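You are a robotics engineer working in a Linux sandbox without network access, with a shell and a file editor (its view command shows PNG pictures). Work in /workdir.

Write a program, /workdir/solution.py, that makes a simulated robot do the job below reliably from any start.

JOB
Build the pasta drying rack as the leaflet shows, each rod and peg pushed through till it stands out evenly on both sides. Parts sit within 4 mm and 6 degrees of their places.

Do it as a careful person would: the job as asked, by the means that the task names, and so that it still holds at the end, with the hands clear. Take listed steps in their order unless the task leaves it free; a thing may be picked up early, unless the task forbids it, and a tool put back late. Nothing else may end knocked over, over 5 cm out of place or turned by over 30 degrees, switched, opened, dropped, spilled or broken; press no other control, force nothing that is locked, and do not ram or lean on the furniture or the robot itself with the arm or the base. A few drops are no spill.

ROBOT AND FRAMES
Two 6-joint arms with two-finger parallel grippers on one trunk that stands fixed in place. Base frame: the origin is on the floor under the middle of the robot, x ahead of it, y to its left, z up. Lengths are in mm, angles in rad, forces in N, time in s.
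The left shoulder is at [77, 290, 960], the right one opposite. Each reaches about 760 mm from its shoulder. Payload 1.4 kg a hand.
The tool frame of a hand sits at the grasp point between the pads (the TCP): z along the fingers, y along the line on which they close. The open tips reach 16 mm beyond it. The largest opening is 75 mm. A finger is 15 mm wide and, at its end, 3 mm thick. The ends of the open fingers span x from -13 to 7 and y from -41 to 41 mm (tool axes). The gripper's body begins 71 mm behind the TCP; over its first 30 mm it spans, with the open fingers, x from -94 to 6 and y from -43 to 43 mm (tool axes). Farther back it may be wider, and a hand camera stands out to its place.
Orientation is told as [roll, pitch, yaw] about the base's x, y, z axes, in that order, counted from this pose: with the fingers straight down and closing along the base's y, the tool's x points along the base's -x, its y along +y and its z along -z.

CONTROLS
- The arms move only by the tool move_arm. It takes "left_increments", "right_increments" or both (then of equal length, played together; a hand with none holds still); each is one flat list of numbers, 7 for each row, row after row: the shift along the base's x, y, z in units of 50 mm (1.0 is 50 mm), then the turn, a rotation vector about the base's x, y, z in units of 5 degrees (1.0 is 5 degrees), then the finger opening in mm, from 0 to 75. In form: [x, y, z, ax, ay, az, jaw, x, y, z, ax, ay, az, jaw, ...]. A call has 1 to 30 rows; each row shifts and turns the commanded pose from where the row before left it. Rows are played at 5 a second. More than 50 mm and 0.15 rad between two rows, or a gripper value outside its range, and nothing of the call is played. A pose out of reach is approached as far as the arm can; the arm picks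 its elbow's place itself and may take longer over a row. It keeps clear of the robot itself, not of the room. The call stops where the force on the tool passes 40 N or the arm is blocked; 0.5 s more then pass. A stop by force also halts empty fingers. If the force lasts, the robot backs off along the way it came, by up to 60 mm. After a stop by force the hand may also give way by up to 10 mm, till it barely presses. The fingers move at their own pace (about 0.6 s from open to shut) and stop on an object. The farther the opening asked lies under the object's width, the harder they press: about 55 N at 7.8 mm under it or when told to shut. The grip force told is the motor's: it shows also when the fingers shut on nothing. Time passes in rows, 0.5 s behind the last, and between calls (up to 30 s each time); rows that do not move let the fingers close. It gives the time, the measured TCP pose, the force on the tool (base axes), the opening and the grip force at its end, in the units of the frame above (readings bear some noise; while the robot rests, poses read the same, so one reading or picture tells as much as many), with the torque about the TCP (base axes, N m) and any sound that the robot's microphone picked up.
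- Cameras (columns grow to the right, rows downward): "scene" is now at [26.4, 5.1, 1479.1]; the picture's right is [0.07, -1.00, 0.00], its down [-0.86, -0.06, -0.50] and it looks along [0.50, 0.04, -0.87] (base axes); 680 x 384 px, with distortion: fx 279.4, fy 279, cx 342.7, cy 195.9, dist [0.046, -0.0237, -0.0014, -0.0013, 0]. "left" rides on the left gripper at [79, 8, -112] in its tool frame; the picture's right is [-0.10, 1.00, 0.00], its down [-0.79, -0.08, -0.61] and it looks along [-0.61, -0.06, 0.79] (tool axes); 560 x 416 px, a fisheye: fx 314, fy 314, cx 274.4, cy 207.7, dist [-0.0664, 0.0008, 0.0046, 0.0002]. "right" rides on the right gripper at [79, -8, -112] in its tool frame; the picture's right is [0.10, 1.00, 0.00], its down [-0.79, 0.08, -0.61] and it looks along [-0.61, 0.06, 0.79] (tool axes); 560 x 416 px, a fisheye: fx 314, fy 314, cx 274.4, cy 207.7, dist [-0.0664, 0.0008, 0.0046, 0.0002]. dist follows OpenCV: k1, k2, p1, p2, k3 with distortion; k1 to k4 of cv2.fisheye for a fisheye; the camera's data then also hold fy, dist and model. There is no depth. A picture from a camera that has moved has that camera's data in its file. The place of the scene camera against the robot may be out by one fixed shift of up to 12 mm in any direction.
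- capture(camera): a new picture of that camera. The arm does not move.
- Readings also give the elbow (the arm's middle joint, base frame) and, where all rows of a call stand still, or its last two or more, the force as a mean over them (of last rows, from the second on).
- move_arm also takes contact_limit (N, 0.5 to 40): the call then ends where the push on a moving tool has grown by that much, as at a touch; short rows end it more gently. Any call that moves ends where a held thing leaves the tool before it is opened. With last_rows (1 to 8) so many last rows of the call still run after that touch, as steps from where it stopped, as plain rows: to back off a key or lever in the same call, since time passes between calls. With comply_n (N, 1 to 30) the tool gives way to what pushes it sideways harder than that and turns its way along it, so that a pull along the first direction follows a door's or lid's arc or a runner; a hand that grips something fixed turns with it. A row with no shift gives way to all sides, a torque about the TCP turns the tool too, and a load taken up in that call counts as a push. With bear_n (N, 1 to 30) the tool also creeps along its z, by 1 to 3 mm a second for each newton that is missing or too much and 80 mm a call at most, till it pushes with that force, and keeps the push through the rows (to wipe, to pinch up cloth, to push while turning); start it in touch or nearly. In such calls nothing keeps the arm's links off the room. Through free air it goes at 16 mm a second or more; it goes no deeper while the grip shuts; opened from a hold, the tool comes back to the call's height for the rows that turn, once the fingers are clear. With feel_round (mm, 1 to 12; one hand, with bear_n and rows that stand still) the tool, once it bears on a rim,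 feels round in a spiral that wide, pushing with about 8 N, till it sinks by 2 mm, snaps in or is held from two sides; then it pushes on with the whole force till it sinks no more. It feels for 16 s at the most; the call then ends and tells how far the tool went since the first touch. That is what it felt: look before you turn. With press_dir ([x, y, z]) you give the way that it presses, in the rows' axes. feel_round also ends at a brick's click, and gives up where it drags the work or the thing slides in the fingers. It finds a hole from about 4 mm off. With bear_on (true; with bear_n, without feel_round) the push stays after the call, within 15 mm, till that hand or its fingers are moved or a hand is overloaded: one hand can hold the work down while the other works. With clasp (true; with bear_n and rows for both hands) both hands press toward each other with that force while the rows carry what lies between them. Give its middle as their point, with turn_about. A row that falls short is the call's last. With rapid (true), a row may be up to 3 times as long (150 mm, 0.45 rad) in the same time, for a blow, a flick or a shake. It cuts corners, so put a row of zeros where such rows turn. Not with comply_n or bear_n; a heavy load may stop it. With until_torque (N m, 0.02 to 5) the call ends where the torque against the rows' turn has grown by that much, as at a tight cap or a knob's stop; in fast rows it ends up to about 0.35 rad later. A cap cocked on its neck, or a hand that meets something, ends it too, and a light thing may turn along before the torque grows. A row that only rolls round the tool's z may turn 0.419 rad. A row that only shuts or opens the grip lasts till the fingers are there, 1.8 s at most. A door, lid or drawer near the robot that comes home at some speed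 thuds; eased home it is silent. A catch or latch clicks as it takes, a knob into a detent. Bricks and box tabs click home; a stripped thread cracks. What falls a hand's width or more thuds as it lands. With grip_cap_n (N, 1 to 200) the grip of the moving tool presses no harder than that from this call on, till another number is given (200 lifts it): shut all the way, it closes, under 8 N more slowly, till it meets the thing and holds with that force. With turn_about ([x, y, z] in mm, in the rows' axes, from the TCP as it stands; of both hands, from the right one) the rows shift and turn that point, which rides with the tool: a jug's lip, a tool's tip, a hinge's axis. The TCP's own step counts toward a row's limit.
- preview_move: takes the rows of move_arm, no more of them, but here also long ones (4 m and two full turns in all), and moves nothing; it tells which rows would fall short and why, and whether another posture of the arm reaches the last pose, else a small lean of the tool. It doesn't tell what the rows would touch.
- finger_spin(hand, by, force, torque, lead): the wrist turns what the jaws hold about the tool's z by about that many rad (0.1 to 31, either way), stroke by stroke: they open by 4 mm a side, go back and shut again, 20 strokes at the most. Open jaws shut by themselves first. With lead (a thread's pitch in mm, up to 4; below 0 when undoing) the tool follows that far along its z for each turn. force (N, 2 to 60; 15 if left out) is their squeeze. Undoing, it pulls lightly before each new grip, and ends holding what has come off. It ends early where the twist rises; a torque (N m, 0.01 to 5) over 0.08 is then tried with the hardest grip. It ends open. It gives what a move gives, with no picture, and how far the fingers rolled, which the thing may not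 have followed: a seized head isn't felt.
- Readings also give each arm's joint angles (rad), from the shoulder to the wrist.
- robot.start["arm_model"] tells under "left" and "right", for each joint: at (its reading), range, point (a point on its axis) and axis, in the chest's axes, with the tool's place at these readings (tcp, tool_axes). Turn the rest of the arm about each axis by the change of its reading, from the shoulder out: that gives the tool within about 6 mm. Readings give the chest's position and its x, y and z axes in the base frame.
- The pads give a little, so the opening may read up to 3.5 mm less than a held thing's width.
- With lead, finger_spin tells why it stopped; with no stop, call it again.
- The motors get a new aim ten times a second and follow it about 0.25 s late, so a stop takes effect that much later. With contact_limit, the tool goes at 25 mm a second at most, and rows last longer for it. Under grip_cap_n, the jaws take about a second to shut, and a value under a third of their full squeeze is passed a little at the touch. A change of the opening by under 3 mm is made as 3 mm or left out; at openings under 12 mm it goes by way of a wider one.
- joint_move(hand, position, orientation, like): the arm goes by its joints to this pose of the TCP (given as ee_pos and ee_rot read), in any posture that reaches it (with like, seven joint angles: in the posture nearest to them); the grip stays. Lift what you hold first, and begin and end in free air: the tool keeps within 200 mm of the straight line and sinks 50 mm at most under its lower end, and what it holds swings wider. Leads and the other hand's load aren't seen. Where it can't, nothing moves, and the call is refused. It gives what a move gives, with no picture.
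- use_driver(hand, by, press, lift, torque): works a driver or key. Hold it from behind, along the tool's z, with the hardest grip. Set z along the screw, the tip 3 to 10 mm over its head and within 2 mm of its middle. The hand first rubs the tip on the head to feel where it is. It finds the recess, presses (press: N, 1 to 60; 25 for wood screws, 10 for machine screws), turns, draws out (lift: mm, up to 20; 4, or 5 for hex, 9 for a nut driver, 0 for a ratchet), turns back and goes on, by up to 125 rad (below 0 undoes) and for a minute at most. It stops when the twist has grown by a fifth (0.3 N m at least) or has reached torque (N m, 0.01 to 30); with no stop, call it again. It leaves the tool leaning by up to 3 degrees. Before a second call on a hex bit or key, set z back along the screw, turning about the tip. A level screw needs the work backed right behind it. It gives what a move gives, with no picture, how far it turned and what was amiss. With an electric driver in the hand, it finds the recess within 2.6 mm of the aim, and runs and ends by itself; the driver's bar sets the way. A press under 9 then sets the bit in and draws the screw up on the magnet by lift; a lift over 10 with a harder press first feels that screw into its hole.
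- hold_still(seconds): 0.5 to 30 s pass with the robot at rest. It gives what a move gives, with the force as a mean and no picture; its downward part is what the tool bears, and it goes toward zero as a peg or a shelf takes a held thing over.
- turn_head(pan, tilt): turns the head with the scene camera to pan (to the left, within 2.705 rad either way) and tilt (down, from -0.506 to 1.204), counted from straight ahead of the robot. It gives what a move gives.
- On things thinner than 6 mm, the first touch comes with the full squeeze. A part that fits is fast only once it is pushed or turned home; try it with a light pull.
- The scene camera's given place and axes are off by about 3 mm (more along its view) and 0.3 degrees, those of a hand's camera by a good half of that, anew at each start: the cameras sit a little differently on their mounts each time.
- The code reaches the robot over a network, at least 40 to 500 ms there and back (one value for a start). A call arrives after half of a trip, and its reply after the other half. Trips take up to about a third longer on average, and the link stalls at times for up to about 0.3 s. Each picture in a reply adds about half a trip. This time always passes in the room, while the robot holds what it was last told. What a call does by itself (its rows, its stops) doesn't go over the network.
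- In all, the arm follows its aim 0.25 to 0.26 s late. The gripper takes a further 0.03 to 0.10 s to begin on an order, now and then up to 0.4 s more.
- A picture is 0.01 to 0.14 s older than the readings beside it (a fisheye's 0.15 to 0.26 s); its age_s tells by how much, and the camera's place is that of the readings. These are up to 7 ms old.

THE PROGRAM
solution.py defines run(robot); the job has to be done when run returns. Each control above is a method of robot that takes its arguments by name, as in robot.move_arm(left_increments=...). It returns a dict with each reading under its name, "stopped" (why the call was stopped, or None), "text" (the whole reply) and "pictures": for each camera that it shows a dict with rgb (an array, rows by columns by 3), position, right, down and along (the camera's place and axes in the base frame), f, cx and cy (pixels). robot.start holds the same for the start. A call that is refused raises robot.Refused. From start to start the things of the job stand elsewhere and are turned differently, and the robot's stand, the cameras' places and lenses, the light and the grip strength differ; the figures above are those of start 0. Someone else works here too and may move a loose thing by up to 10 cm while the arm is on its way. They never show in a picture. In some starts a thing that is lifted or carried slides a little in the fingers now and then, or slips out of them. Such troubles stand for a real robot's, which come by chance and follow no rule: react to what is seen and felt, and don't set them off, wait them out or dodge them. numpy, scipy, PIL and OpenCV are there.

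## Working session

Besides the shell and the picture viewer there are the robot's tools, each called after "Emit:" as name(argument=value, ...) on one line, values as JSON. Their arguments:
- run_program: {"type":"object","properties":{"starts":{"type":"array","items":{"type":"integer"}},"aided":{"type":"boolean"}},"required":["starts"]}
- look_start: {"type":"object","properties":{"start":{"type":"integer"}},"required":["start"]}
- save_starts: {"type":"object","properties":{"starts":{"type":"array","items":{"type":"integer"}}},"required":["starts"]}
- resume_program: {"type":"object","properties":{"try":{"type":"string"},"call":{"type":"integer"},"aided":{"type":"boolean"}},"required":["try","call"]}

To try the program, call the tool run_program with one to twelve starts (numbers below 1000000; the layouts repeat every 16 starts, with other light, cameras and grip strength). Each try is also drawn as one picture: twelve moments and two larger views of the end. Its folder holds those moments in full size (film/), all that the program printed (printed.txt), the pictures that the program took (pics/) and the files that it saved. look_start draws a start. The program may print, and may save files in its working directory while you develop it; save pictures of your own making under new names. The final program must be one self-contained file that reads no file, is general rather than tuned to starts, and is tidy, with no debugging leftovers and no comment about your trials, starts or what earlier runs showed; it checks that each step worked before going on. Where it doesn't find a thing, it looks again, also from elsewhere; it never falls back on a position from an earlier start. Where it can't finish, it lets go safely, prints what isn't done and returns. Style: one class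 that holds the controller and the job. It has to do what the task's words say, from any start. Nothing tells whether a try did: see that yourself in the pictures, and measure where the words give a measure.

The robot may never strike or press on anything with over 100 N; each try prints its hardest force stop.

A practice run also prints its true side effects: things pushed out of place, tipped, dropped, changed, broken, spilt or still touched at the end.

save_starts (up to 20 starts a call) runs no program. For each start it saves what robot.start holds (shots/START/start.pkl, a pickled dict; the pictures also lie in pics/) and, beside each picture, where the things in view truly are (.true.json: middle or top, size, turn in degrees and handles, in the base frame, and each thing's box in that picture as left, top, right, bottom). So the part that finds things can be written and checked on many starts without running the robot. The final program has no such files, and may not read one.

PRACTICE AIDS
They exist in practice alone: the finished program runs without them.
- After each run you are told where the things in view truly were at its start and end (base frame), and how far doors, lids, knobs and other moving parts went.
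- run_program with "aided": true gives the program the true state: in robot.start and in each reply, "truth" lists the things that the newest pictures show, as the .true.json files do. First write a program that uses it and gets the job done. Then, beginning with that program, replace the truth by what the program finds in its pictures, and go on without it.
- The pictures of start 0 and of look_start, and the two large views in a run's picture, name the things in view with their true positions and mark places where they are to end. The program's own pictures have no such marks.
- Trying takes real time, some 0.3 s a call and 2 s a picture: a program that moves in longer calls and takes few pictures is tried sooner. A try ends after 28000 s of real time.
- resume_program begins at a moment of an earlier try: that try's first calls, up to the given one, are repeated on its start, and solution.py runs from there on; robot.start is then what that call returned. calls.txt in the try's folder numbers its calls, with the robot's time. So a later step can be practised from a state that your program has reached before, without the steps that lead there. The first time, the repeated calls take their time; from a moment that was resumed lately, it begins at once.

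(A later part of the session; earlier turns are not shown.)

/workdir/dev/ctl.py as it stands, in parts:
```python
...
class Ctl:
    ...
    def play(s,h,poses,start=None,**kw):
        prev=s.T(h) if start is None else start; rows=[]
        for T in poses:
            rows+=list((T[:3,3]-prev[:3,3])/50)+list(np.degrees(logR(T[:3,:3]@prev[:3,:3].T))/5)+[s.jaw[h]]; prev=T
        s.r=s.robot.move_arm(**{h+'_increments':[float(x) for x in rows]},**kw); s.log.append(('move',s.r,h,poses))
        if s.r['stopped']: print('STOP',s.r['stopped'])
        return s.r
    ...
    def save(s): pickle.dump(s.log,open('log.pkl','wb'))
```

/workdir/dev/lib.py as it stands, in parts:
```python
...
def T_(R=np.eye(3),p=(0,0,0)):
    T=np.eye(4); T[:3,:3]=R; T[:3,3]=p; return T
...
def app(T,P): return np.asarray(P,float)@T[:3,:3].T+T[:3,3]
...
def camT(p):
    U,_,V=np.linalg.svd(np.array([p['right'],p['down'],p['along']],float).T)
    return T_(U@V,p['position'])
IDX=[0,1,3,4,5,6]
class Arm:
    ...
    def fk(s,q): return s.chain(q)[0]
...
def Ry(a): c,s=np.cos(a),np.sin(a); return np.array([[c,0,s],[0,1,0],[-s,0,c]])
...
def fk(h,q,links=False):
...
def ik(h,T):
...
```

View /workdir/pics/m.png

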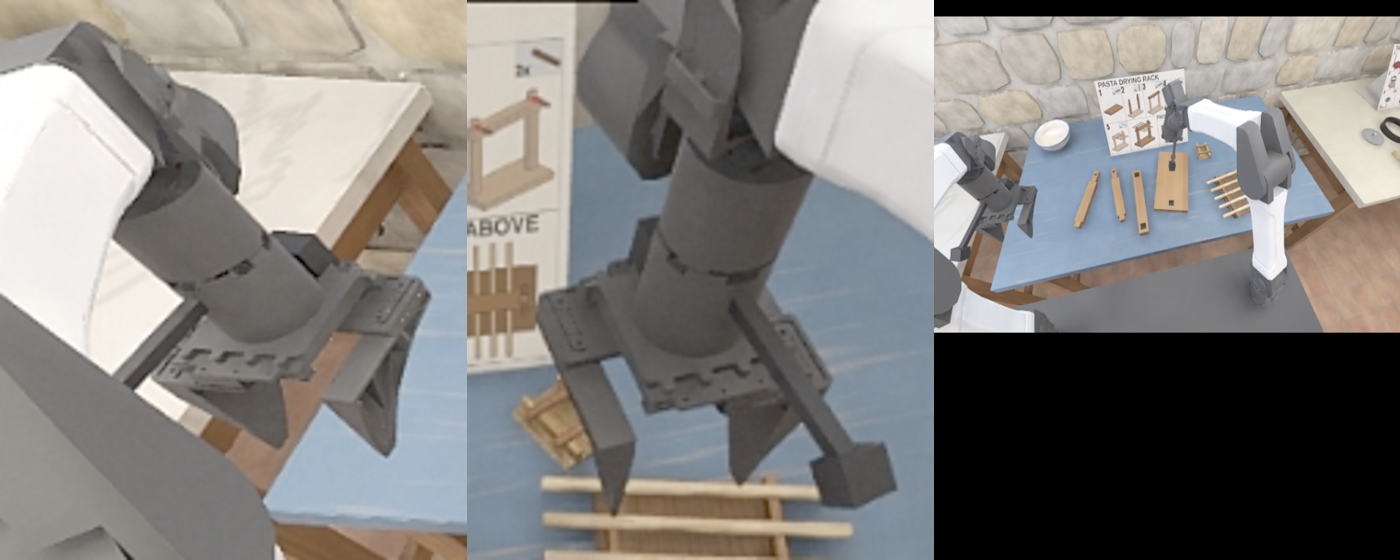

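```bash
mkdir -p /workdir/src; cd /workdir; cat > src/a_geometry.py <<'EOF'
"""Builds the pasta drying rack: two uprights, the top beam, two locking pegs, five rods.

The arms' own readings are far coarser than the fits, so one Kalman filter holds the poses of
all parts and the errors of arms and cameras. It is fed with the parts' edges in the pictures
of all three cameras, and every fit is aimed, made and checked through it.
Lengths are in mm, angles in rad unless a name or a comment says degrees.
"""
from itertools import product
from types import SimpleNamespace

import cv2
import numpy as np
from scipy.ndimage import gaussian_filter1d
from scipy.spatial import ConvexHull
from scipy.spatial.transform import Rotation

HANDS = ("left", "right")
OTHER = {"left": "right", "right": "left"}
EX, EY, EZ = np.eye(3)
DEG = np.pi / 180

# The kit. All parts have the axes of the finished rack: x along the beam, y along the rods, z up.
TABLE_Z = 740.0  # first guess, refined by the filter
MORTISE_X = 112.0
ROD_PITCH = 38.0
FOOT_Z, SHOULDER_Z, PEG_HOLE_Z, TOP_Z = -101.0, 69.0, 103.6, 122.0  # on an upright
ROUND = {"rod": (6.0, 130.0), "peg": (5.0, 35.0)}  # radius, half length

# The arm. Joints: heading, shoulder, elbow, wrist pitch, wrist side, roll.
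JOINT_LOW = np.array([-2.5, -1.536, 0.035, -1.536, -1.536, -2.059])
JOINT_HIGH = np.array([2.5, 2.059, 3.054, 1.536, 1.536, 2.059])
UPPER_ARM, FOREARM, WRIST = 264.0, np.array([245.0, 0, 60]), 74.0
WRIST_TO_TCP = np.array([166.3, 0, -44.0])
TOOL_ON_WRIST = np.array([[0, 0, 1.0], [0, 1, 0], [-1, 0, 0]])
FINGERS_DOWN = np.diag([-1.0, 1, -1])


def unit(v):
    v = np.asarray(v, float)
    return v / np.maximum(np.linalg.norm(v, axis=-1, keepdims=True), 1e-12)


def turn(vector):
    """The rotation matrix of a rotation vector."""
    return cv2.Rodrigues(np.asarray(vector, float))[0]


def turn_of(matrix):
    """The rotation vector of a rotation matrix or a pose."""
    return Rotation.from_matrix(matrix[:3, :3]).as_rotvec()


def frame(at=(0, 0, 0), axes=None):
    pose = np.eye(4)
    pose[:3, 3] = at
    if axes is not None:
        pose[:3, :3] = axes
    return pose


def inverse(pose):
    return frame(-pose[:3, :3].T @ pose[:3, 3], pose[:3, :3].T)


def carry(pose, points):
    return np.asarray(points, float) @ pose[:3, :3].T + pose[:3, 3]


def shifted(pose, by):
    return frame(pose[:3, 3] + by, pose[:3, :3])


def nudge(step):
    """The pose of a small shift and turn, given as six numbers."""
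    return frame(step[:3], turn(step[3:]))


def offset(pose):
    return np.r_[pose[:3, 3], turn_of(pose)]


def blend(start, end, share):
    """The pose at a share of the straight way between two poses."""
    rotation = turn(share * turn_of(end[:3, :3] @ start[:3, :3].T)) @ start[:3, :3]
    return frame(start[:3, 3] + share * (end[:3, 3] - start[:3, 3]), rotation)


def adjoint(pose):
    """Maps a small motion in a pose's own axes to the same motion in its parent's."""
    matrix = np.zeros((6, 6))
    matrix[:3, :3] = matrix[3:, 3:] = pose[:3, :3]
    matrix[:3, 3:] = np.cross(pose[:3, 3], pose[:3, :3].T).T
    return matrix


def tool_axes(heading, lean, roll=0.0):
    """Fingers down, leaned toward a heading, and rolled about themselves."""
    return turn(EZ * heading) @ turn(-EY * lean) @ turn(EZ * roll) @ FINGERS_DOWN


def arm_root(hand):
    return np.array([60.0, 300.0 if hand == "left" else -300.0, 960.0])


def arm_chain(hand, joints):
    """The tool's pose, and a point and the axis of each joint."""
    axes = (EZ, EY, EY, EY, EZ, EX)
    links = (20 * EX, UPPER_ARM * EZ, FOREARM, WRIST * EX, 0 * EX, WRIST_TO_TCP)
    angles = joints - np.array([0, 0, np.pi / 2, 0, 0, 0])
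    rotation, point, points, directions = np.eye(3), arm_root(hand), [], []
    for axis, link, angle in zip(axes, links, angles):
        points.append(point)
        directions.append(rotation @ axis)
        rotation = rotation @ turn(axis * angle)
        point = point + rotation @ link
    return frame(point, rotation @ TOOL_ON_WRIST), np.array(points), np.array(directions)


def arm_pose(hand, joints):
    return arm_chain(hand, joints)[0]


def arm_joints(hand, pose):
    """Joint angles for a pose, and the room left in reach and joint range (mm, below 0: none)."""
    rotation = pose[:3, :3] @ TOOL_ON_WRIST.T
    wrist = pose[:3, 3] - rotation @ WRIST_TO_TCP - arm_root(hand)
    heading = np.arctan2(wrist[1], wrist[0])
    m = turn(-EZ * heading) @ rotation
    pitch = np.arctan2(-m[2, 0], m[0, 0])
    out = np.hypot(wrist[0], wrist[1]) - 20 - WRIST * np.cos(pitch)
    up = wrist[2] + WRIST * np.sin(pitch)
    a, b, span = UPPER_ARM, np.linalg.norm(FOREARM), np.hypot(out, up)
    shoulder = np.arctan2(out, up) - np.arccos(np.clip((a * a + span * span - b * b) / (2 * a * span), -1, 1))
    elbow = np.arccos(np.clip((span * span - a * a - b * b) / (2 * a * b), -1, 1)) + np.arctan2(FOREARM[2], FOREARM[0])
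    bend = (pitch - shoulder - elbow + 1.5 * np.pi) % (2 * np.pi) - np.pi
    joints = np.array([heading, shoulder, elbow, bend, np.arcsin(np.clip(m[1, 0], -1, 1)), np.arctan2(-m[1, 2], m[1, 1])])
    return joints, min(a + b - span, 150 * min((joints - JOINT_LOW).min(), (JOINT_HIGH - joints).min()))


def camera_pose(picture):
    u, _, v = np.linalg.svd(np.array([picture["right"], picture["down"], picture["along"]], float).T)
    return frame(picture["position"], u @ v)


def project(picture, points):
    """Pixels of points given in the camera's axes."""
    x, y, z = np.moveaxis(points, -1, 0)
    k = picture["dist"]
    if picture["model"] == "fisheye":
        radius = np.maximum(np.hypot(x, y), 1e-9)
        angle = np.arctan2(radius, z)
        s = np.minimum(angle * angle, 1.5)
        scale = angle * (1 + s * (k[0] + s * (k[1] + s * (k[2] + s * k[3])))) / radius
        u, v = x * scale, y * scale
    else:
        a, b = x / np.maximum(z, 1), y / np.maximum(z, 1)
        s = np.minimum(a * a + b * b, 2.5)
        scale = 1 + s * (k[0] + s * (k[1] + s * k[4]))
        u = a * scale + 2 * k[2] * a * b + k[3] * (s + 2 * a * a)
        v = b * scale + k[2] * (s + 2 * b * b) + 2 * k[3] * a * b
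    return np.stack([picture["f"] * u + picture["cx"], picture["fy"] * v + picture["cy"]], -1)


def in_view(picture, pixels, border=6):
    height, width = picture["rgb"].shape[:2]
    u, v = pixels[..., 0], pixels[..., 1]
    inside = (u > border) & (v > border) & (u < width - 1 - border) & (v < height - 1 - border)
    if picture["model"] == "fisheye":
        inside &= np.hypot(u - picture["cx"], v - picture["cy"]) < 305 - border
    return inside


def colours_at(image, pixels):
    pixels = pixels.astype(np.float32)
    return cv2.remap(image, pixels[..., 0], pixels[..., 1], cv2.INTER_LINEAR, borderMode=cv2.BORDER_REPLICATE)


def warmth(colours):
    """Above 0.1 on wood, about 0 on the robot, below 0 on the table."""
    return (colours[..., 0] - colours[..., 2]) / (colours[..., 0] + colours[..., 2] + 20)


def solid(points):
    """The planes of the convex hull of points; inside, all give values below 0."""
    return np.unique(ConvexHull(np.array(points, float)).equations.round(6), axis=0)


def corners(low, high):
    return np.array(list(product(*zip(low, high))), float)


def moved_solid(pose, planes):
    normals = planes[:, :3] @ pose[:3, :3].T
    return np.c_[normals, planes[:, 3] - normals @ pose[:3, 3]]


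def hides(planes, eye, points, margin):
    """Whether a solid, grown by a margin, lies between the eye and each point."""
    start = planes[:, :3] @ eye + planes[:, 3] - margin
    rate = (points - eye) @ planes[:, :3].T
    rate[np.abs(rate) < 1e-9] = 1e-9
    share = -start / rate
    enter, leave = np.where(rate < 0, share, 0).max(1), np.where(rate > 0, share, 1).min(1)
    return enter < np.minimum(leave, 1)


def straight_edge(start, end, face, other, kind="box", step=4.0):
    """Samples of an edge, a row each: point, direction, both faces' normals, length, kind."""
    start, end = np.array(start, float), np.array(end, float)
    length = np.linalg.norm(end - start)
    count = max(2, int(round((length - 2) / step)))
    shares = (1 + (np.arange(count) + 0.5) * (length - 2) / count) / length
    code = ("box", "rim", "outline").index(kind)
    return [np.r_[start + s * (end - start), unit(end - start), face, other, length / count, code] for s in shares]


def box_edges(low, high, keep=lambda point: True):
    rows, bounds = [], np.array([low, high], float)
    for axis, i, j in product(range(3), (0, 1), (0, 1)):
        u, v = (axis + 1) % 3, (axis + 2) % 3
        ends = bounds.copy()
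        ends[:, u], ends[:, v] = bounds[i, u], bounds[j, v]
        rows += straight_edge(*ends, np.eye(3)[u] * (2 * i - 1), np.eye(3)[v] * (2 * j - 1))
    return [row for row in rows if keep(row[:3])]


def mortise_edges(half_height):
    rows = []
    for x, side, wall in product((-MORTISE_X, MORTISE_X), (-1, 1), (EX, EY, -EX, -EY)):
        middle, along = np.array([x, 0, side * half_height]) + 11.3 * wall, 11.3 * np.cross(EZ, wall)
        rows += straight_edge(middle - along, middle + along, side * EZ, -wall, "rim", 2.5)
    return rows


def ring_edges(middle, radius, face, other, code):
    """Samples of a circle about y; face and other give the normals as (radial, axial)."""
    rows = []
    for angle in np.arange(16) * np.pi / 8:
        out = np.array([np.cos(angle), 0, np.sin(angle)])
        normals = [unit(n[0] * out + n[1] * EY) for n in (face, other)]
        rows.append(np.r_[middle + radius * out, np.cross(EY, out), *normals, radius * np.pi / 8, code])
    return rows


def make_shape(boxes, edges=(), solids=None):
    """A shape: its edges, its convex solids, and points all over its surface with their normals."""
    skin = []
    for (low, high), axis, side in product(boxes, range(3), (0, 1)):
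        ticks = [np.linspace(a, b, int((b - a) // 9) + 2) for a, b in zip(low, high)]
        ticks[axis] = [(low, high)[side][axis]]
        skin += [np.r_[point, np.eye(3)[axis] * (2 * side - 1)] for point in product(*ticks)]
    skin = np.array(skin)
    return SimpleNamespace(edges=np.array(edges).reshape(-1, 14), skin=skin[:, :3], normals=skin[:, 3:],
                           solids=solids or [solid(corners(*box)) for box in boxes],
                           radius=np.linalg.norm(skin[:, :3], axis=1).max())


def round_shape(radius, half):
    edges = []
    for side in (-1, 1):
        edges += ring_edges(EY * side * (half - 1.5), radius, (1, 0), (1, side), 2)
        edges += ring_edges(EY * side * half, radius - 1.5, (0, side), (1, side), 2)
    prism = [(radius * np.cos(a), y, radius * np.sin(a)) for a in np.arange(12) * np.pi / 6 for y in (-half, half)]
    inner = radius * 0.75
    return make_shape([((-inner, -half, -inner), (inner, half, inner))], edges, [solid(prism)])


def kit_shapes():
    base, beam = ((-140, -75, -11), (140, 75, 11)), ((-135, -20, -14), (135, 20, 14))
    body, tenons = ((-18, -11, FOOT_Z), (18, 11, SHOULDER_Z)), ((-11, -11, -TOP_Z), (11, 11, TOP_Z))
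    beam_edges = box_edges(*beam) + mortise_edges(14)
    upright_edges = box_edges(*body, keep=lambda p: abs(p[0]) > 11.5)
    upright_edges += box_edges(*tenons, keep=lambda p: p[2] > SHOULDER_Z + 1 or -TOP_Z + 3 < p[2] < FOOT_Z - 1)
    for out in (EX, EY, -EX, -EY):
        along, chamfer = np.cross(EZ, out), unit(out - EZ)
        for reach, z, face in ((9, -TOP_Z, -EZ), (11, 2 - TOP_Z, out)):
            middle = reach * out + z * EZ
            upright_edges += straight_edge(middle - reach * along, middle + reach * along, face, chamfer, "outline", 3)
    for side in (-1, 1):
        upright_edges += ring_edges(np.array([0, 11 * side, PEG_HOLE_Z]), 5.3, (0, side), (-1, 0), 1)
        for hole in range(-2, 3):
            beam_edges += ring_edges(np.array([hole * ROD_PITCH, 20 * side, 0]), 6.3, (0, side), (-1, 0), 1)
    return {
        "base": make_shape([base], box_edges(*base) + mortise_edges(11)),
        "beam": make_shape([beam], beam_edges),
        "upright": make_shape([body, tenons], upright_edges),
        "rod": round_shape(*ROUND["rod"]),
        "peg": round_shape(*ROUND["peg"]),
    }


def finger_corners(side):
    outline = [(7, 0, 16), (7, 3, 16), (-8, 0, 16), (-8, 3, 16), (7, 0, -71), (7, 24, -71), (7, 24, -52),
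               (-72, 0, -71), (-72, 22, -71)]
    return np.array(outline, float) * (1, side, 1)


SHAPES = kit_shapes()
FINGERS = {side: solid(finger_corners(side)) for side in (-1, 1)}
PALM = [solid(corners(*box)) for box in (
    ((-94, -44, -92), (7, 44, -63)),  # the plate that the fingers run on
    ((-76, -32, -200), (-12, 32, -92)),  # the motors
    ((-12, -14, -130), (70, 14, -108)),  # the camera's stalk
)]
CAMERA_BOX = solid(corners((-16, -16, -28), (16, 16, 2)))  # in the camera's axes
EOF
cat > src/c_filter.py <<'EOF'

    # ---------------------------------------------------------------- the filter

    def add_frame(self, name, parent, pose, spread, kind=None):
        """Takes a frame into the filter, with its pose in its parent and that pose's spread."""
        if name not in self.frames:
            self.frames[name] = SimpleNamespace(span=self.add_states(6))
        entry = self.frames[name]
        entry.parent, entry.pose, entry.kind = parent, pose, kind
        self.cov[entry.span, :] = self.cov[:, entry.span] = 0
        self.loosen(name, spread)

    def add_states(self, count):
        first = len(self.cov)
        self.cov = np.pad(self.cov, (0, count))
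        return slice(first, first + count)

    def loosen(self, name, spread, about=(0, 0, 0)):
        """Allows that a frame has moved: shifts (mm) and turns (degrees) in its own axes."""
        span, lever = self.frames[name].span, adjoint(frame(about))
        self.cov[span, span] += lever @ np.diag((np.array(spread, float) * (1, 1, 1, DEG, DEG, DEG)) ** 2) @ lever.T

    def error_terms(self, hand, joints):
        """How each joint's error follows from the arm's parameters: an offset and sag under weight."""
        tool, points, axes = arm_chain(hand, joints)
        masses = [(points[1] + points[2]) / 2, (points[2] + points[3]) / 2, points[4], carry(tool, (-44, 0, -100))]
        torques = np.zeros(6)
        for first, centre, weight in zip((2, 3, 4, 6), masses, LINK_WEIGHTS):
            torques[:first] += weight / 1000 * (np.cross(axes, centre - points)[:first] @ -EZ)
        return np.c_[np.eye(6), np.diag(torques)]

    def true_joints(self, hand, joints):
        return joints + self.error_terms(hand, joints) @ self.arms[hand].errors

    def locate(self, name):
        """A frame's pose in the base frame, and how its small motions follow from the states."""
        entry = self.frames[name]
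        if name in HANDS:
            arm = self.arms[name]
            pose, points, axes = arm_chain(name, arm.joints + arm.terms @ arm.errors)
            slope = np.zeros((6, len(self.cov)))
            slope[:, arm.span] = np.c_[np.cross(points, axes), axes].T @ arm.terms
        elif entry.parent:
            pose, slope = self.locate(entry.parent)
        else:
            pose, slope = np.eye(4), np.zeros((6, len(self.cov)))
        pose = pose @ entry.pose
        slope[:, entry.span] += adjoint(pose)
        return pose, slope

    def pose(self, name):
        return self.locate(name)[0]

    def relation(self, name, to, at=(0, 0, 0)):
        """The pose of a point of one frame in another, and its slope in that point's axes."""
        (pose, slope), (origin, origin_slope) = self.locate(name), self.locate(to)
        pose = pose @ frame(at)
        return inverse(origin) @ pose, adjoint(inverse(pose)) @ (slope - origin_slope)

    def doubt(self, name, to, at=(0, 0, 0)):
        slope = self.relation(name, to, at)[1]
        return np.sqrt(np.maximum(np.einsum("ij,jk,ik->i", slope, self.cov, slope), 0))

    def attach(self, name, parent):
        """From now on the frame rides on another one."""
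        entry = self.frames[name]
        entry.pose, slope = self.relation(name, parent)
        change = np.eye(len(self.cov))
        change[entry.span] = slope
        self.cov, entry.parent = change @ self.cov @ change.T, parent

    def snapshot(self):
        return {n: f.pose for n, f in self.frames.items()}, {h: a.errors for h, a in self.arms.items()}

    def apply(self, snapshot, step):
        for name, pose in snapshot[0].items():
            self.frames[name].pose = pose @ nudge(step[self.frames[name].span])
        for hand, errors in snapshot[1].items():
            self.arms[hand].errors = errors + step[self.arms[hand].span]

    def assume(self, name, to, pose, spread, at=(0, 0, 0)):
        """Feeds in that a point of a frame has a known pose in another; None leaves an axis free."""
        known = [i for i, s in enumerate(spread) if s is not None]
        noise = np.array([spread[i] * (1 if i < 3 else DEG) for i in known])
        actual, slope = self.relation(name, to, at)
        miss, slope = offset(inverse(actual) @ pose)[known], slope[known]
        gain = self.cov @ slope.T @ np.linalg.inv(slope @ self.cov @ slope.T + np.diag(noise ** 2))
        self.apply(self.snapshot(), gain @ miss)
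        self.cov = self.cov - gain @ slope @ self.cov
        self.cov = (self.cov + self.cov.T) / 2

    def follow_arm(self, hand, joints):
        """Takes in new joint readings; the farther an arm went, the less its old error holds."""
        arm, entry = self.arms[hand], self.frames[hand]
        way = np.abs(joints - arm.joints)
        arm.joints, arm.terms = joints, self.error_terms(hand, joints)
        if way.max() < 0.003:
            return
        first = arm.span.start
        self.cov[first:first + 6, first:first + 6] += np.diag(JOINT_PLAY ** 2 * np.minimum(way / 0.15, 1))
        keep = np.exp(-way.sum() / 0.6)
        entry.pose = nudge(keep * offset(entry.pose))
        self.cov[entry.span, :] *= keep
        self.cov[:, entry.span] *= keep
        self.loosen(hand, np.sqrt(1 - keep ** 2) * TOOL_WANDER + (0.1, 0.1, 0.1, 0.03, 0.03, 0.03), about=(0, 0, -100))

    # ---------------------------------------------------------------- seeing

    def parts(self):
        return [name for name, entry in self.frames.items() if entry.kind]

    def hand_solids(self, hand, tool, gap):
        """The fingers, the gripper's body and the camera of a hand at a pose."""
        fingers = [moved_solid(tool @ frame(EY * side * gap / 2), FINGERS[side]) for side in (-1, 1)]
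        camera = moved_solid(tool @ self.frames[hand + " camera"].pose, CAMERA_BOX)
        return fingers + [moved_solid(tool, planes) for planes in PALM] + [camera]

    def screens(self, camera, poses):
        """What can hide an edge from a camera: solids with margins, and the arms' links."""
        solids, links = [], []
        for name, pose in poses.items():
            if self.frames[name].kind:
                solids += [(moved_solid(pose, planes), -0.4) for planes in SHAPES[self.frames[name].kind].solids]
        for hand in HANDS:
            own = self.hand_solids(hand, poses[hand], self.arms[hand].gap)
            if hand == camera:
                solids += [(planes, 1.0) for planes in own[:3]]
            else:
                solids += [(planes, 2.0) for planes in own[:2]] + [(planes, 6.0) for planes in own[2:]]
                points = arm_chain(hand, self.arms[hand].joints)[1]
                links += [np.linspace(points[i], points[i + 1], 6) for i in (1, 2, 3)]
        return solids, np.vstack(links)

    @staticmethod
    def unhidden(screens, eye, points):
        solids, links = screens
        seen = np.ones(len(points), bool)
        for planes, margin in solids:
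            seen &= ~hides(planes, eye, points, margin)
        rays, centres = points - eye, links - eye
        share = np.clip(rays @ centres.T / (rays * rays).sum(1)[:, None], 0, 1)
        return seen & (np.linalg.norm(share[..., None] * rays[:, None] - centres, axis=2) > 50).all(1)

    @staticmethod
    def facing_edges(kind, eye):
        """The edge samples of a shape that face an eye: point, direction, way into the part, length, crease."""
        rows = SHAPES[kind].edges
        point, along, face, other, length, code = *np.split(rows[:, :12], 4, 1), rows[:, 12], rows[:, 13]
        view = unit(eye - point)
        a, b = (view * face).sum(1), (view * other).sum(1)
        crease = (a > 0) & (b > 0)
        shown = np.where(code == 1, a > 0.2, (np.maximum(a, b) > 0.1) & ((code == 0) | ~crease))
        sliver = np.where(code == 0, (np.minimum(a, b) > 0) & (np.minimum(a, b) < 0.07), False)
        keep = shown & ~sliver
        found = [point[keep], along[keep], -(face + other)[keep], length[keep], (crease & (code == 0))[keep]]
        found[2][(code == 1)[keep]] = -other[keep & (code == 1)]
        if kind in ROUND:
            radius, half = ROUND[kind]
            toward, distance = unit(eye * (1, 0, 1)), max(np.hypot(eye[0], eye[2]), radius * 1.5)
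            ticks = np.arange(3 - half, half - 2.9, 4.0)[:, None] * EY
            for side in (-1, 1):
                out = radius / distance * toward + side * np.sqrt(1 - (radius / distance) ** 2) * np.cross(EY, toward)
                count = len(ticks)
                more = [ticks + radius * out, np.tile(EY, (count, 1)), np.tile(-out, (count, 1)),
                        np.full(count, 4.0), np.zeros(count, bool)]
                found = [np.concatenate(pair) for pair in zip(found, more)]
        return found

    def expected_edges(self, camera, picture, names):
        """Where the filter expects edges in a picture, and how they move with the states."""
        located = {name: self.locate(name) for name in self.parts() + list(HANDS)}
        view, view_slope = self.locate(camera + " camera")
        screens, into = self.screens(camera, {n: pose for n, (pose, _) in located.items()}), inverse(view)
        rows = []
        for index, name in enumerate(names):
            pose = located[name][0]
            point, along, inward, length, crease = self.facing_edges(self.frames[name].kind, carry(inverse(pose), view[:3, 3]))
            rows.append(np.c_[carry(pose, point), along @ pose[:3, :3].T, inward @ pose[:3, :3].T, length, crease,
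                              np.full(len(point), index)])
        rows = np.vstack(rows)
        local = carry(into, rows[:, :3])
        rows = rows[in_view(picture, project(picture, local)) & (local[:, 2] > 25)]
        rows = rows[self.unhidden(screens, view[:3, 3], rows[:, :3])]
        points, owner = rows[:, :3], rows[:, 11].astype(int)
        pixels = project(picture, carry(into, points))
        by_point = np.stack([project(picture, carry(into, points + 0.01 * axis)) - pixels for axis in np.eye(3)], -1) / 0.01
        along, inward = (np.einsum("nij,nj->ni", by_point, rows[:, k:k + 3]) for k in (3, 6))
        normal = unit(along[:, ::-1] * (1, -1))
        normal *= np.where((normal * inward).sum(1) > 0, -1, 1)[:, None]
        by_motion = np.concatenate([by_point, np.cross(points[:, None], by_point)], 2)
        slope = np.zeros((len(rows), 2, len(self.cov)))
        for index, name in enumerate(names):
            slope[owner == index] = by_motion[owner == index] @ (located[name][1] - view_slope)
        return SimpleNamespace(pixels=pixels, normal=normal, slope=slope, owner=owner, crease=rows[:, 10] > 0,
                               length=np.linalg.norm(along, axis=1) * rows[:, 9], points=points)

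    @staticmethod
    def find_edges(image, edges, reach):
        """For each expected edge, how far out along its normal a fitting one lies, and how strong it is."""
        ticks = np.arange(-np.ceil(reach.max()) - 3, np.ceil(reach.max()) + 3.1, 0.5)
        line = edges.pixels[:, None] + ticks[None, :, None] * edges.normal[:, None]
        across = edges.normal[:, None, ::-1] * (1, -1)
        profile = sum(colours_at(image, line + k * across) for k in (-1.2, 0, 1.2)) / 3
        strength = 2 * np.linalg.norm(gaussian_filter1d(profile, 1.4, axis=1, order=1), axis=2)
        wooden = warmth(profile) > 0.06
        middle = strength[:, 4:-4]
        peak = (middle > strength[:, 3:-5]) & (middle >= strength[:, 5:-3]) & (middle > 2.5) & wooden[:, :-8]
        peak &= wooden[:, 8:] | ~edges.crease[:, None]
        spread = ticks[4:-4] / reach[:, None]
        score = peak * np.sqrt(np.minimum(middle, 30)) * np.exp(-1.2 * spread ** 2) * (np.abs(spread) <= 1)
        rows, best = np.arange(len(score)), score.argmax(1) + 4
        a, b, c = (strength[rows, best + k] for k in (-1, 0, 1))
        return ticks[best] + 0.25 * (a - c) / np.minimum(a - 2 * b + c, -1e-6), b * (score.max(1) > 0)

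    @staticmethod
    def edge_distances(image):
        """For eight ways that an edge can face, the distance to the nearest edge of wood facing so."""
        smooth = cv2.GaussianBlur(image, (0, 0), 0.9)
        dx, dy = cv2.Sobel(smooth, cv2.CV_32F, 1, 0), cv2.Sobel(smooth, cv2.CV_32F, 0, 1)
        channel = (dx * dx + dy * dy).argmax(2)[..., None]
        dx, dy = (np.take_along_axis(d, channel, 2)[..., 0] for d in (dx, dy))
        v, u = np.nonzero(cv2.Canny(dx.astype(np.int16), dy.astype(np.int16), 22, 45, L2gradient=True))
        pixels, normal = np.c_[u, v], unit(np.c_[dx[v, u], dy[v, u]])
        pixels, normal = np.vstack([pixels, pixels]), np.vstack([normal, -normal])
        wooden = warmth(colours_at(image, (pixels - 2.5 * normal)[:, None][:32000])[:, 0]) > 0.08
        pixels, normal = pixels[:32000][wooden], normal[:32000][wooden]
        maps = np.ones((8, *image.shape[:2]), np.uint8)
        for way in range(8):
            facing = normal @ (np.cos(way * np.pi / 4), np.sin(way * np.pi / 4)) > 0.85
            maps[way, pixels[facing, 1], pixels[facing, 0]] = 0
        return np.array([cv2.distanceTransform(m, cv2.DIST_L2, 3) for m in maps])

    def search_states(self, distances, edges, start):
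        """A sampling search, within the filter's doubt, for states that lay the expected edges on real ones."""
        count = min(len(edges.pixels), 350)
        chosen = self.random.choice(len(edges.pixels), count, replace=False, p=edges.length / edges.length.sum())
        values, vectors = np.linalg.eigh(self.cov)
        root = vectors * np.sqrt(np.maximum(values, 0))
        flow = edges.slope[chosen].reshape(2 * count, -1)
        _, sizes, modes = np.linalg.svd(flow @ root, full_matrices=False)
        sizes = sizes / np.sqrt(count)
        basis = root @ modes[:np.clip((sizes > 0.4).sum(), 2, 14)].T
        origin, flow = edges.pixels[chosen].ravel() - flow @ start, flow @ basis
        way = np.round(np.arctan2(*edges.normal[chosen].T[::-1]) / (np.pi / 4)).astype(int) % 8
        height, width = distances.shape[1:]
        draws = self.random.normal(0, 1.2, (2500, basis.shape[1]))
        for cap in np.geomspace(np.clip(sizes[0], 4, 14), 2.5, 8):
            pixels = (origin + draws @ flow.T + 0.5).astype(np.int32)
            near = distances[way, np.clip(pixels[:, 1::2], 0, height - 1), np.clip(pixels[:, ::2], 0, width - 1)]
            cost = np.minimum(near / cap, 1).mean(1) + 0.004 * (draws ** 2).sum(1)
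            best = draws[np.argsort(cost)[:40]]
            parents = best[self.random.integers(0, 40, (3, 700))]
            jitter = self.random.normal(0, 1, parents[0].shape) * np.minimum(0.25 * cap / sizes[:basis.shape[1]], 0.4)
            draws = np.vstack([best, parents[0] + 0.5 * (parents[1] - parents[2]) + jitter])
        return basis @ best[0]

    def fit_picture(self, camera, picture, names):
        """Updates the filter with a picture. Gives, for each part, the share of its expected edges
        that was found and their length in pixels."""
        image = picture["rgb"].astype(np.float32)
        prior, step, result = self.snapshot(), np.zeros(len(self.cov)), {name: (0.0, 0.0) for name in names}
        cov, distances = self.cov, None
        for reach in (None, None, 5.0, 3.5, 2.5, 2.0):
            edges = self.expected_edges(camera, picture, names)
            if len(edges.pixels) < 12:
                self.apply(prior, 0 * step)
                return result
            slope = np.einsum("ni,nij->nj", edges.normal, edges.slope)
            doubt = np.sqrt(np.maximum(((slope @ self.cov) * slope).sum(1), 0))
            if reach is None:
                if np.percentile(doubt, 90) > (2.0 if distances is None else 7.0):
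                    distances = self.edge_distances(image) if distances is None else distances
                    step = self.search_states(distances, edges, step)
                    self.apply(prior, step)
                continue
            miss, strength = self.find_edges(image, edges, np.minimum(1.8 + 3 * doubt, reach))
            weight = np.minimum(edges.length / 6, 1) * (strength > 0) / (0.6 ** 2 + (4 / np.maximum(strength, 1)) ** 2)
            bulge = (edges.owner[:, None] == np.arange(len(names))) * ~edges.crease[:, None] * 0.25
            target, left = miss + slope @ step, miss
            for _ in range(4):
                robust = weight / (1 + (left / (0.22 * reach)) ** 2) ** 1.5
                coupling, own = slope.T @ (robust[:, None] * bulge), 1 + robust @ bulge ** 2
                information = slope.T @ (robust[:, None] * slope) - coupling @ (coupling / own).T
                pull = slope.T @ (robust * target) - coupling @ ((robust * target) @ bulge / own)
                cov = np.linalg.solve(np.eye(len(step)) + self.cov @ information, self.cov)
                step = cov @ pull
                left = target - slope @ step
                left = left - bulge @ ((robust * left) @ bulge / own)
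            self.apply(prior, step)
        self.cov = (cov + cov.T) / 2
        good = (strength > 0) & (np.abs(left) < 0.9)
        for index, name in enumerate(names):
            length = edges.length * (edges.owner == index)
            result[name] = (length @ good / max(length.sum(), 1), length.sum())
        self.last_fit = (edges, good, miss)
        return result
EOF
cat > src/b_head.py <<'EOF'

# The filter's idea of the arms.
LINK_WEIGHTS = (12.0, 10.0, 6.0, 9.0)  # N: upper arm, forearm, wrist, hand
JOINT_OFFSET = np.array([0.02, 0.03, 0.03, 0.05, 0.03, 0.03])
JOINT_SAG = np.array([0, 0.003, 0.005, 0.02, 0.02, 0.02])  # rad for each N m
JOINT_PLAY = np.array([0.002, 0.002, 0.002, 0.003, 0.003, 0.003])
TOOL_WANDER = np.array([1.0, 1.0, 1.0, 0.3, 0.3, 0.3])
FLAT = (0.1, 0.1, 0.1, 0.03, 0.03, 0.03)


class RackBuilder:
    """The controller and the job."""

    def __init__(self, robot):
        self.robot, self.reading = robot, robot.start
        self.random = np.random.default_rng(0)
        self.frames, self.arms, self.cov = {}, {}, np.zeros((0, 0))
        self.add_frame("table", None, frame((0, 0, TABLE_Z)), (0, 0, 3, 0, 0, 0))
        for hand in HANDS:
            tool = self.read_tool(hand)
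            joints = arm_joints(hand, tool)[0]
            arm = SimpleNamespace(span=self.add_states(12), errors=np.zeros(12), joints=joints, command=tool,
                                  gap=self.reading[hand + "_finger_gap"], jaw=75.0, holds=None)
            self.arms[hand] = arm
            arm.terms = self.error_terms(hand, joints)
            self.cov[arm.span, arm.span] = np.diag(np.r_[JOINT_OFFSET, JOINT_SAG] ** 2)
            self.add_frame(hand, None, np.eye(4), TOOL_WANDER)
            mount = inverse(tool) @ camera_pose(self.reading["pictures"][hand])
            self.add_frame(hand + " camera", hand, mount, (1.5, 1.5, 1.5, 0.2, 0.2, 0.2))
        self.add_frame("scene camera", None, camera_pose(self.reading["pictures"]["scene"]), (7, 7, 8, 0.35, 0.35, 0.35))

    def read_tool(self, hand):
        axes = Rotation.from_euler("xyz", self.reading[hand + "_ee_rot"]).as_matrix() @ FINGERS_DOWN
        return frame(self.reading[hand + "_ee_pos"], axes)

    def take_reading(self, reply):
        self.reading = reply
        for hand in HANDS:
            self.follow_arm(hand, arm_joints(hand, self.read_tool(hand))[0])
            self.arms[hand].gap = reply[hand + "_finger_gap"]
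        return reply
EOF
cat > dev/build.py <<'EOF'
import glob
open('/workdir/dev/rack.py','w').write(''.join(open(f).read() for f in sorted(glob.glob('/workdir/src/*.py'))))
EOF
cat > dev/util.py <<'EOF'
from rack import *
import pickle, json, glob, time
np.set_printoptions(suppress=True, precision=2, linewidth=200)
KIND={'rack base':'base','top beam':'beam','upright':'upright','locking peg':'peg','drying rod':'rod'}
def seed_truth(c,things,s=1.0):
    n={}
    for t in things:
        k=KIND.get(t['name'])
        if not k: continue
        n[k]=n.get(k,-1)+1; name=k if k in('base','beam') else f'{k} {n[k]}'
        y=t['yaw']*DEG; sp=(s,s,.1,.03,.03,.5*s)
        if k=='upright': R=turn(EZ*y)@np.array([[0,0,1.],[1,0,0],[0,1,0]]); sp=(s,.1,s,.03,.5*s,.03)
        else:
            y=(y+np.pi/2+np.pi/2)%np.pi-np.pi/2; R=turn(EZ*y)
        if k in ROUND: sp=(s,s,.5,.1,0,.5*s)
        c.add_frame(name,'table',frame(np.array(t['centre'])-(0,0,740),R),sp,k)
def true_things(i):
    T={}
    for cam in ['scene','left','right']:
        for t in json.load(open(f'/workdir/shots/{i}/pics/000_{cam}.true.json'))['things']: T[(t['name'],tuple(t['centre']))]=t
    return list(T.values())
def overlay(c,cam,pic,z=1,fit=None):
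    im=cv2.resize(np.ascontiguousarray(pic['rgb']),None,fx=z,fy=z,interpolation=cv2.INTER_CUBIC)
    e,good,miss=fit or c.last_fit
    for p,g in zip(e.pixels,good):
        u,v=((p+.5)*z-.5).round().astype(int); im[v,u]=(0,255,0) if g else (255,0,0)
        if not g or z>1: im[v:v+2,u:u+2]=im[v,u]
    return im if cam=='scene' else np.ascontiguousarray(im[::-1,::-1])
def mosaic(ims,cols=3,path='/workdir/pics/m.png',scale=1):
    h=max(i.shape[0] for i in ims); w=max(i.shape[1] for i in ims); rows=-(-len(ims)//cols)
    M=np.zeros((rows*h,cols*w,3),'u1')
    for k,i in enumerate(ims): M[k//cols*h:k//cols*h+i.shape[0],k%cols*w:k%cols*w+i.shape[1]]=i
    if scale!=1: M=cv2.resize(M,None,fx=scale,fy=scale,interpolation=cv2.INTER_AREA)
    cv2.imwrite(path,M[:,:,::-1])
def fmt(res): return ' '.join(f"{n.replace(' ','')[:1]+n.replace(' ','')[-1]}:{s:.2f}/{l:.0f}" for n,(s,l) in res.items() if l>20)
EOF
cat > dev/t1.py <<'EOF'
from util import *
log=pickle.load(open('../runs/004_start0/log.pkl','rb'))
c=RackBuilder(SimpleNamespace(start=log[0][1])); seed_truth(c,true_things(0)); ims=[]
for cam in ('scene','left','right'):
    p=log[0][1]['pictures'][cam]; print(cam,fmt(c.fit_picture(cam,p,c.parts()))); ims.append(overlay(c,cam,p))
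for e in log:
    if e[0]=='cap':
        c.take_reading(e[3]); cam=e[2]; p=e[1]['pictures'][cam]; t=time.time(); b=c.pose(cam)
        res=c.fit_picture(cam,p,c.parts()); o=offset(inverse(b)@c.pose(cam)); print(cam,round(time.time()-t,2),o[:3],o[3:]/DEG,fmt(res)); ims.append(overlay(c,cam,p))
for h in HANDS: print(c.arms[h].errors*1000,offset(c.frames[h+' camera'].pose)[:3])
for n in c.parts(): print(n,c.pose(n)[:3,3])
mosaic([ims[i] for i in (0,1,2,11,14,17)])
EOF
cd dev; python3 build.py; python3 t1.py
```

```text
scene be:0.99/231 bm:0.85/71 p0:0.74/46 u1:0.68/98 p1:0.61/45 r0:0.58/195 r1:0.50/190 r2:0.47/186 r3:0.49/181 r4:0.42/178
left be:0.83/448 bm:0.68/417 u0:0.90/86 u1:0.96/249 r0:1.00/164 r1:0.96/177 r2:0.81/189 r3:0.88/196 r4:0.93/196
right be:0.98/488 bm:0.89/321 u0:0.58/83 r0:0.96/328 r1:0.85/283 r2:0.76/217 r3:0.70/165 r4:0.62/127
left 0.23 [ -4.93 -10.24 -23.72] [ 1.3   0.41 -0.25] be:0.97/568 bm:0.96/495 u0:0.93/486 u1:0.84/502
left 0.24 [ 2.32 -2.99 -0.49] [0.64 0.67 0.1 ] be:0.94/468 bm:0.98/670 u0:0.76/381 u1:0.79/464 p1:0.27/31
left 0.27 [ 8.29 -1.8   9.01] [0.83 1.76 0.38] be:1.00/34 bm:0.87/674 u0:0.87/624 u1:0.81/362
left 0.17 [ 0.86 -9.41 -0.37] [-0.17  0.1   0.37] bm:0.98/219 u0:0.94/794 u1:0.98/302
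left 0.26 [-0.69  7.69  1.4 ] [ 0.2   0.81 -0.48] be:1.00/596 bm:1.00/953 u0:1.00/539 p0:0.35/22 u1:0.93/676 p1:0.55/56
left 0.26 [ 3.09  3.61 -1.37] [ 0.17 -0.56  0.24] be:0.99/482 bm:0.99/1533 u0:0.96/558
left 0.28 [ 0.55 -0.94  0.93] [ 0.52 -0.11  0.36] be:1.00/691 bm:0.97/1372 u0:0.90/515 r0:0.67/70 r1:0.76/70 r2:0.99/57
left 0.3 [-0.18  1.69  0.36] [ 0.69  0.16 -0.48] be:0.97/839 bm:0.98/1710 u0:0.97/886 p0:0.71/37 p1:0.49/42 r0:0.74/36
left 0.28 [2.1  8.43 2.59] [-0.26  0.78  0.36] be:0.97/1059 bm:0.98/1105 u0:0.95/281 r3:0.91/74 r4:0.76/129
left 0.21 [6.48 6.   0.74] [ 0.63  0.23 -0.05] be:1.00/1228 bm:1.00/29
right 0.39 [1.71 5.73 3.05] [ 0.48 -0.06  0.15] be:0.96/558 bm:0.91/256 r0:1.00/139 r1:0.97/795 r2:0.98/749 r3:0.96/695 r4:0.92/485
right 0.34 [1.2  1.67 0.05] [ 0.3  -0.15 -0.06] be:0.98/616 bm:0.95/602 u0:0.85/164 p0:0.76/64 r0:1.00/584 r1:0.98/565 r2:0.94/508 r3:0.88/418 r4:0.72/349
right 0.32 [0.15 5.37 0.89] [0.03 0.19 0.08] be:1.00/315 p0:0.75/141 p1:0.84/129 r0:0.95/325 r1:1.00/325 r2:1.00/335 r3:0.98/335 r4:0.94/357
right 0.33 [ 0.43  1.93 -1.16] [ 0.03  0.16 -0.2 ] be:0.97/617 bm:0.98/230 p0:0.83/283 p1:0.89/277
right 0.28 [1.82 2.96 1.99] [-0.19  0.03  0.2 ] be:1.00/782 bm:1.00/46 p0:0.91/244 p1:0.72/229
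right 0.32 [1.15 0.15 0.53] [ 0.27  0.12 -0.23] be:0.99/1340 bm:0.96/693 u0:0.89/275 p0:0.88/142 u1:0.95/255 p1:0.92/132 r3:0.96/36 r4:0.57/73
right 0.25 [-0.5   1.07 -1.27] [-0.14 -0.09  0.03] r0:1.00/321 r1:0.92/404 r2:0.95/439 r3:0.96/408 r4:0.98/437
[ 24.56 111.21 -82.61 151.63  12.95   8.79   0.    -3.64  -7.12  19.31 -13.92  -0.  ] [  77.79    9.93 -108.17]
[  5.78 -20.31  30.86 -56.33  -6.66  28.13   0.     0.16   3.21   2.8    0.16  -0.  ] [  79.97   -7.97 -113.24]
base [557.9   46.41 748.06]
beam [584.58 208.69 751.32]
upright 0 [534.43 305.32 748.07]
peg 0 [ 612.8  -128.18  757.93]
upright 1 [531.74 410.49 748.07]
peg 1 [ 652.83 -127.6   758.08]
rod 0 [ 356.03 -258.31  759.33]
rod 1 [ 394.02 -259.99  759.28]
rod 2 [ 432.09 -261.7   759.05]
rod 3 [ 470.06 -263.35  759.29]
rod 4 [ 508.16 -265.12  759.21]
```

View /workdir/pics/m.png

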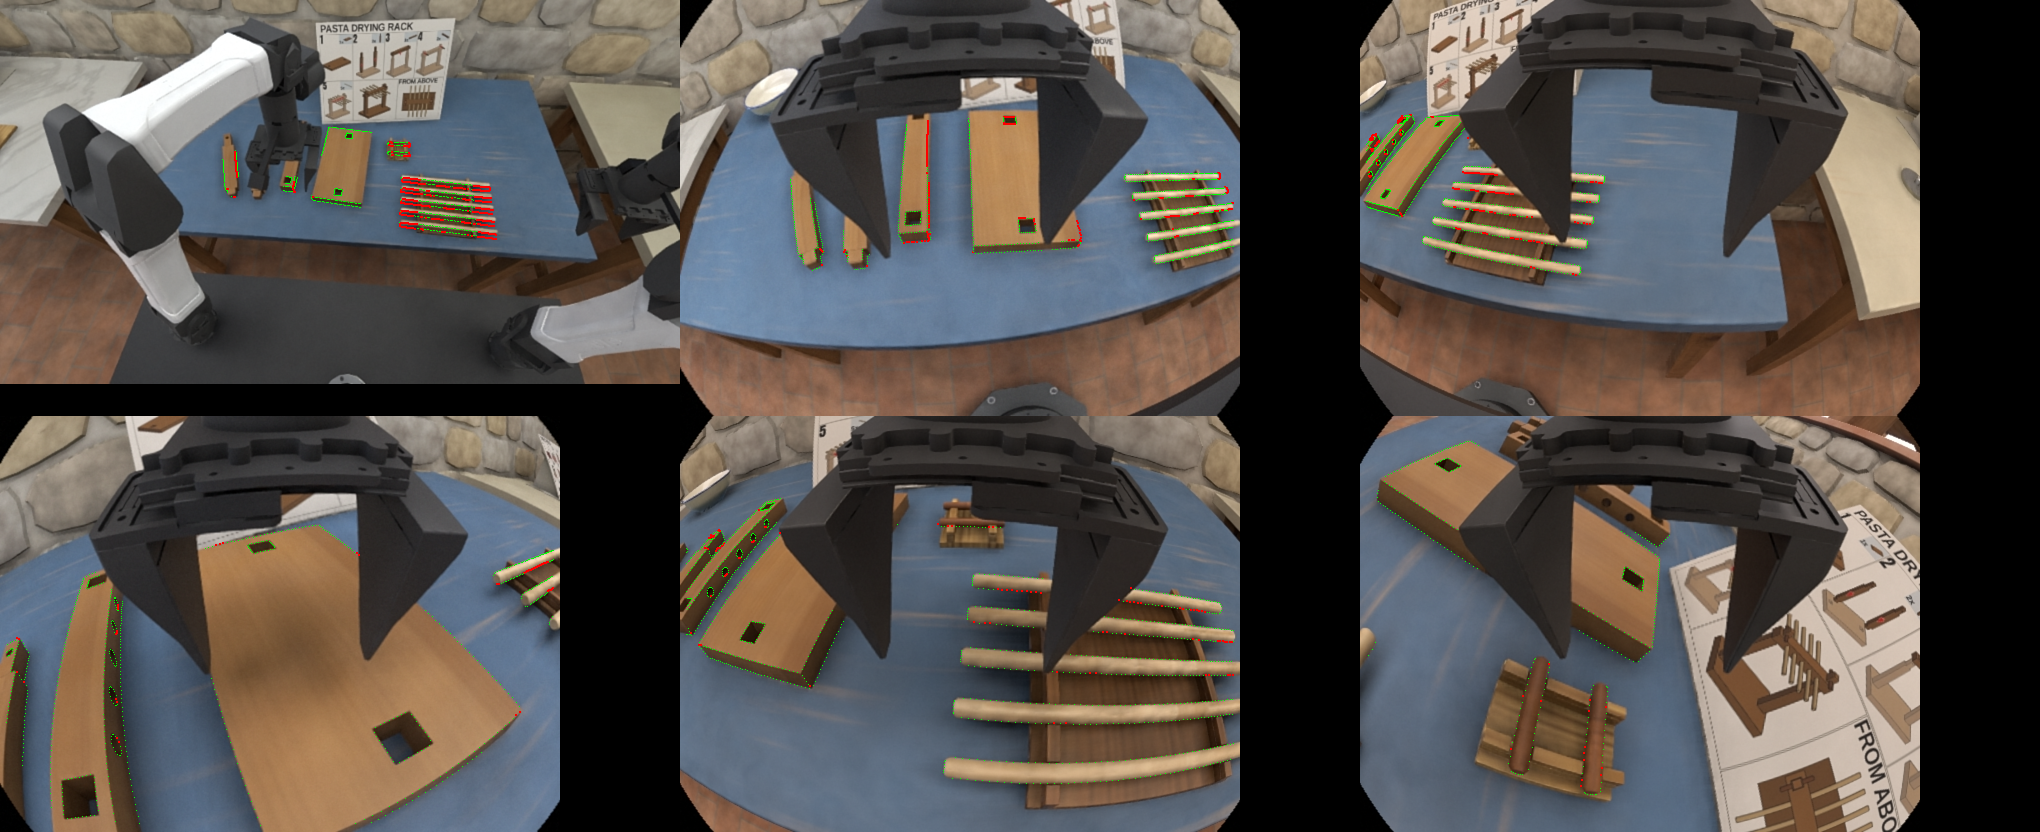

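```bash
cd /workdir
cat > solution.py <<'EOF'
import sys; sys.path.insert(0,'/workdir/dev')
from ctl import *
def run(robot):
    c=Ctl(robot); rng=np.random.default_rng(int(robot.start['left_ee_pos'][0]*10))
    tr=robot.start['truth']; cmd={h:c.T(h) for h in('left','right')}
    B=[t['centre'] for t in tr if t['name']=='rack base'][0]
    def go(h,q):
        q0=ik(h,cmd[h])[0]; n=int(np.ceil(max(abs(q-q0).sum()/.13,2)))
        P=[fk(h,q0+(q-q0)*k/n) for k in range(1,n+1)]; P+=[P[-1]]*2
        for i in range(0,len(P),30): c.play(h,P[i:i+30],start=P[i-1] if i else cmd[h])
        cmd[h]=P[-1]
    def safe(h,q):
        q0=ik(h,cmd[h])[0]
        for f in np.linspace(0,1,15):
            T=fk(h,q0+(q-q0)*f); P=app(T,[[0,40,16],[0,-40,16],[90,0,-115],[-94,45,-70],[-94,-45,-70]])
            if P[:,2].min()<815 or P[:,0].max()>B[0]+110: return False
        return True
    home={h:ik(h,pose([300,s*480,1020],0,10))[0] for h,s in(('left',1),('right',-1))}
    for h in home: go(h,home[h])
    c.cap('scene')
    for h,s in(('left',1),('right',-1)):
        k=0
        while k<28:
            q0=ik(h,cmd[h])[0]
            if k%3==2: q=q0+rng.normal(0,.03,6); T=fk(h,q)
            else:
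                T=pose([rng.uniform(330,660),B[1]+s*rng.uniform(-30,330),rng.uniform(835,1000)],-s*rng.uniform(-20,70),rng.uniform(0,60),rng.uniform(-100,100))
            q,sl,mg=ik(h,T)
            if sl<15 or mg<.1 or not safe(h,q): continue
            C=T@T_(Ry(-.42),[79,0,-112]); 
            if C[2,2]>-.3: continue
            hitp=C[:3,3]+C[:3,2]*(750-C[2,3])/C[2,2]
            if abs(hitp[0]-B[0]+20)>130 or not -20<s*(hitp[1]-B[1])<330: continue
            go(h,q); c.cap(h); k+=1
        go(h,ik(h,pose([380,s*330,1050],0,20))[0]); go(h,home[h])
    c.cap('scene'); c.save()
EOF
```

```text
(no output)
```

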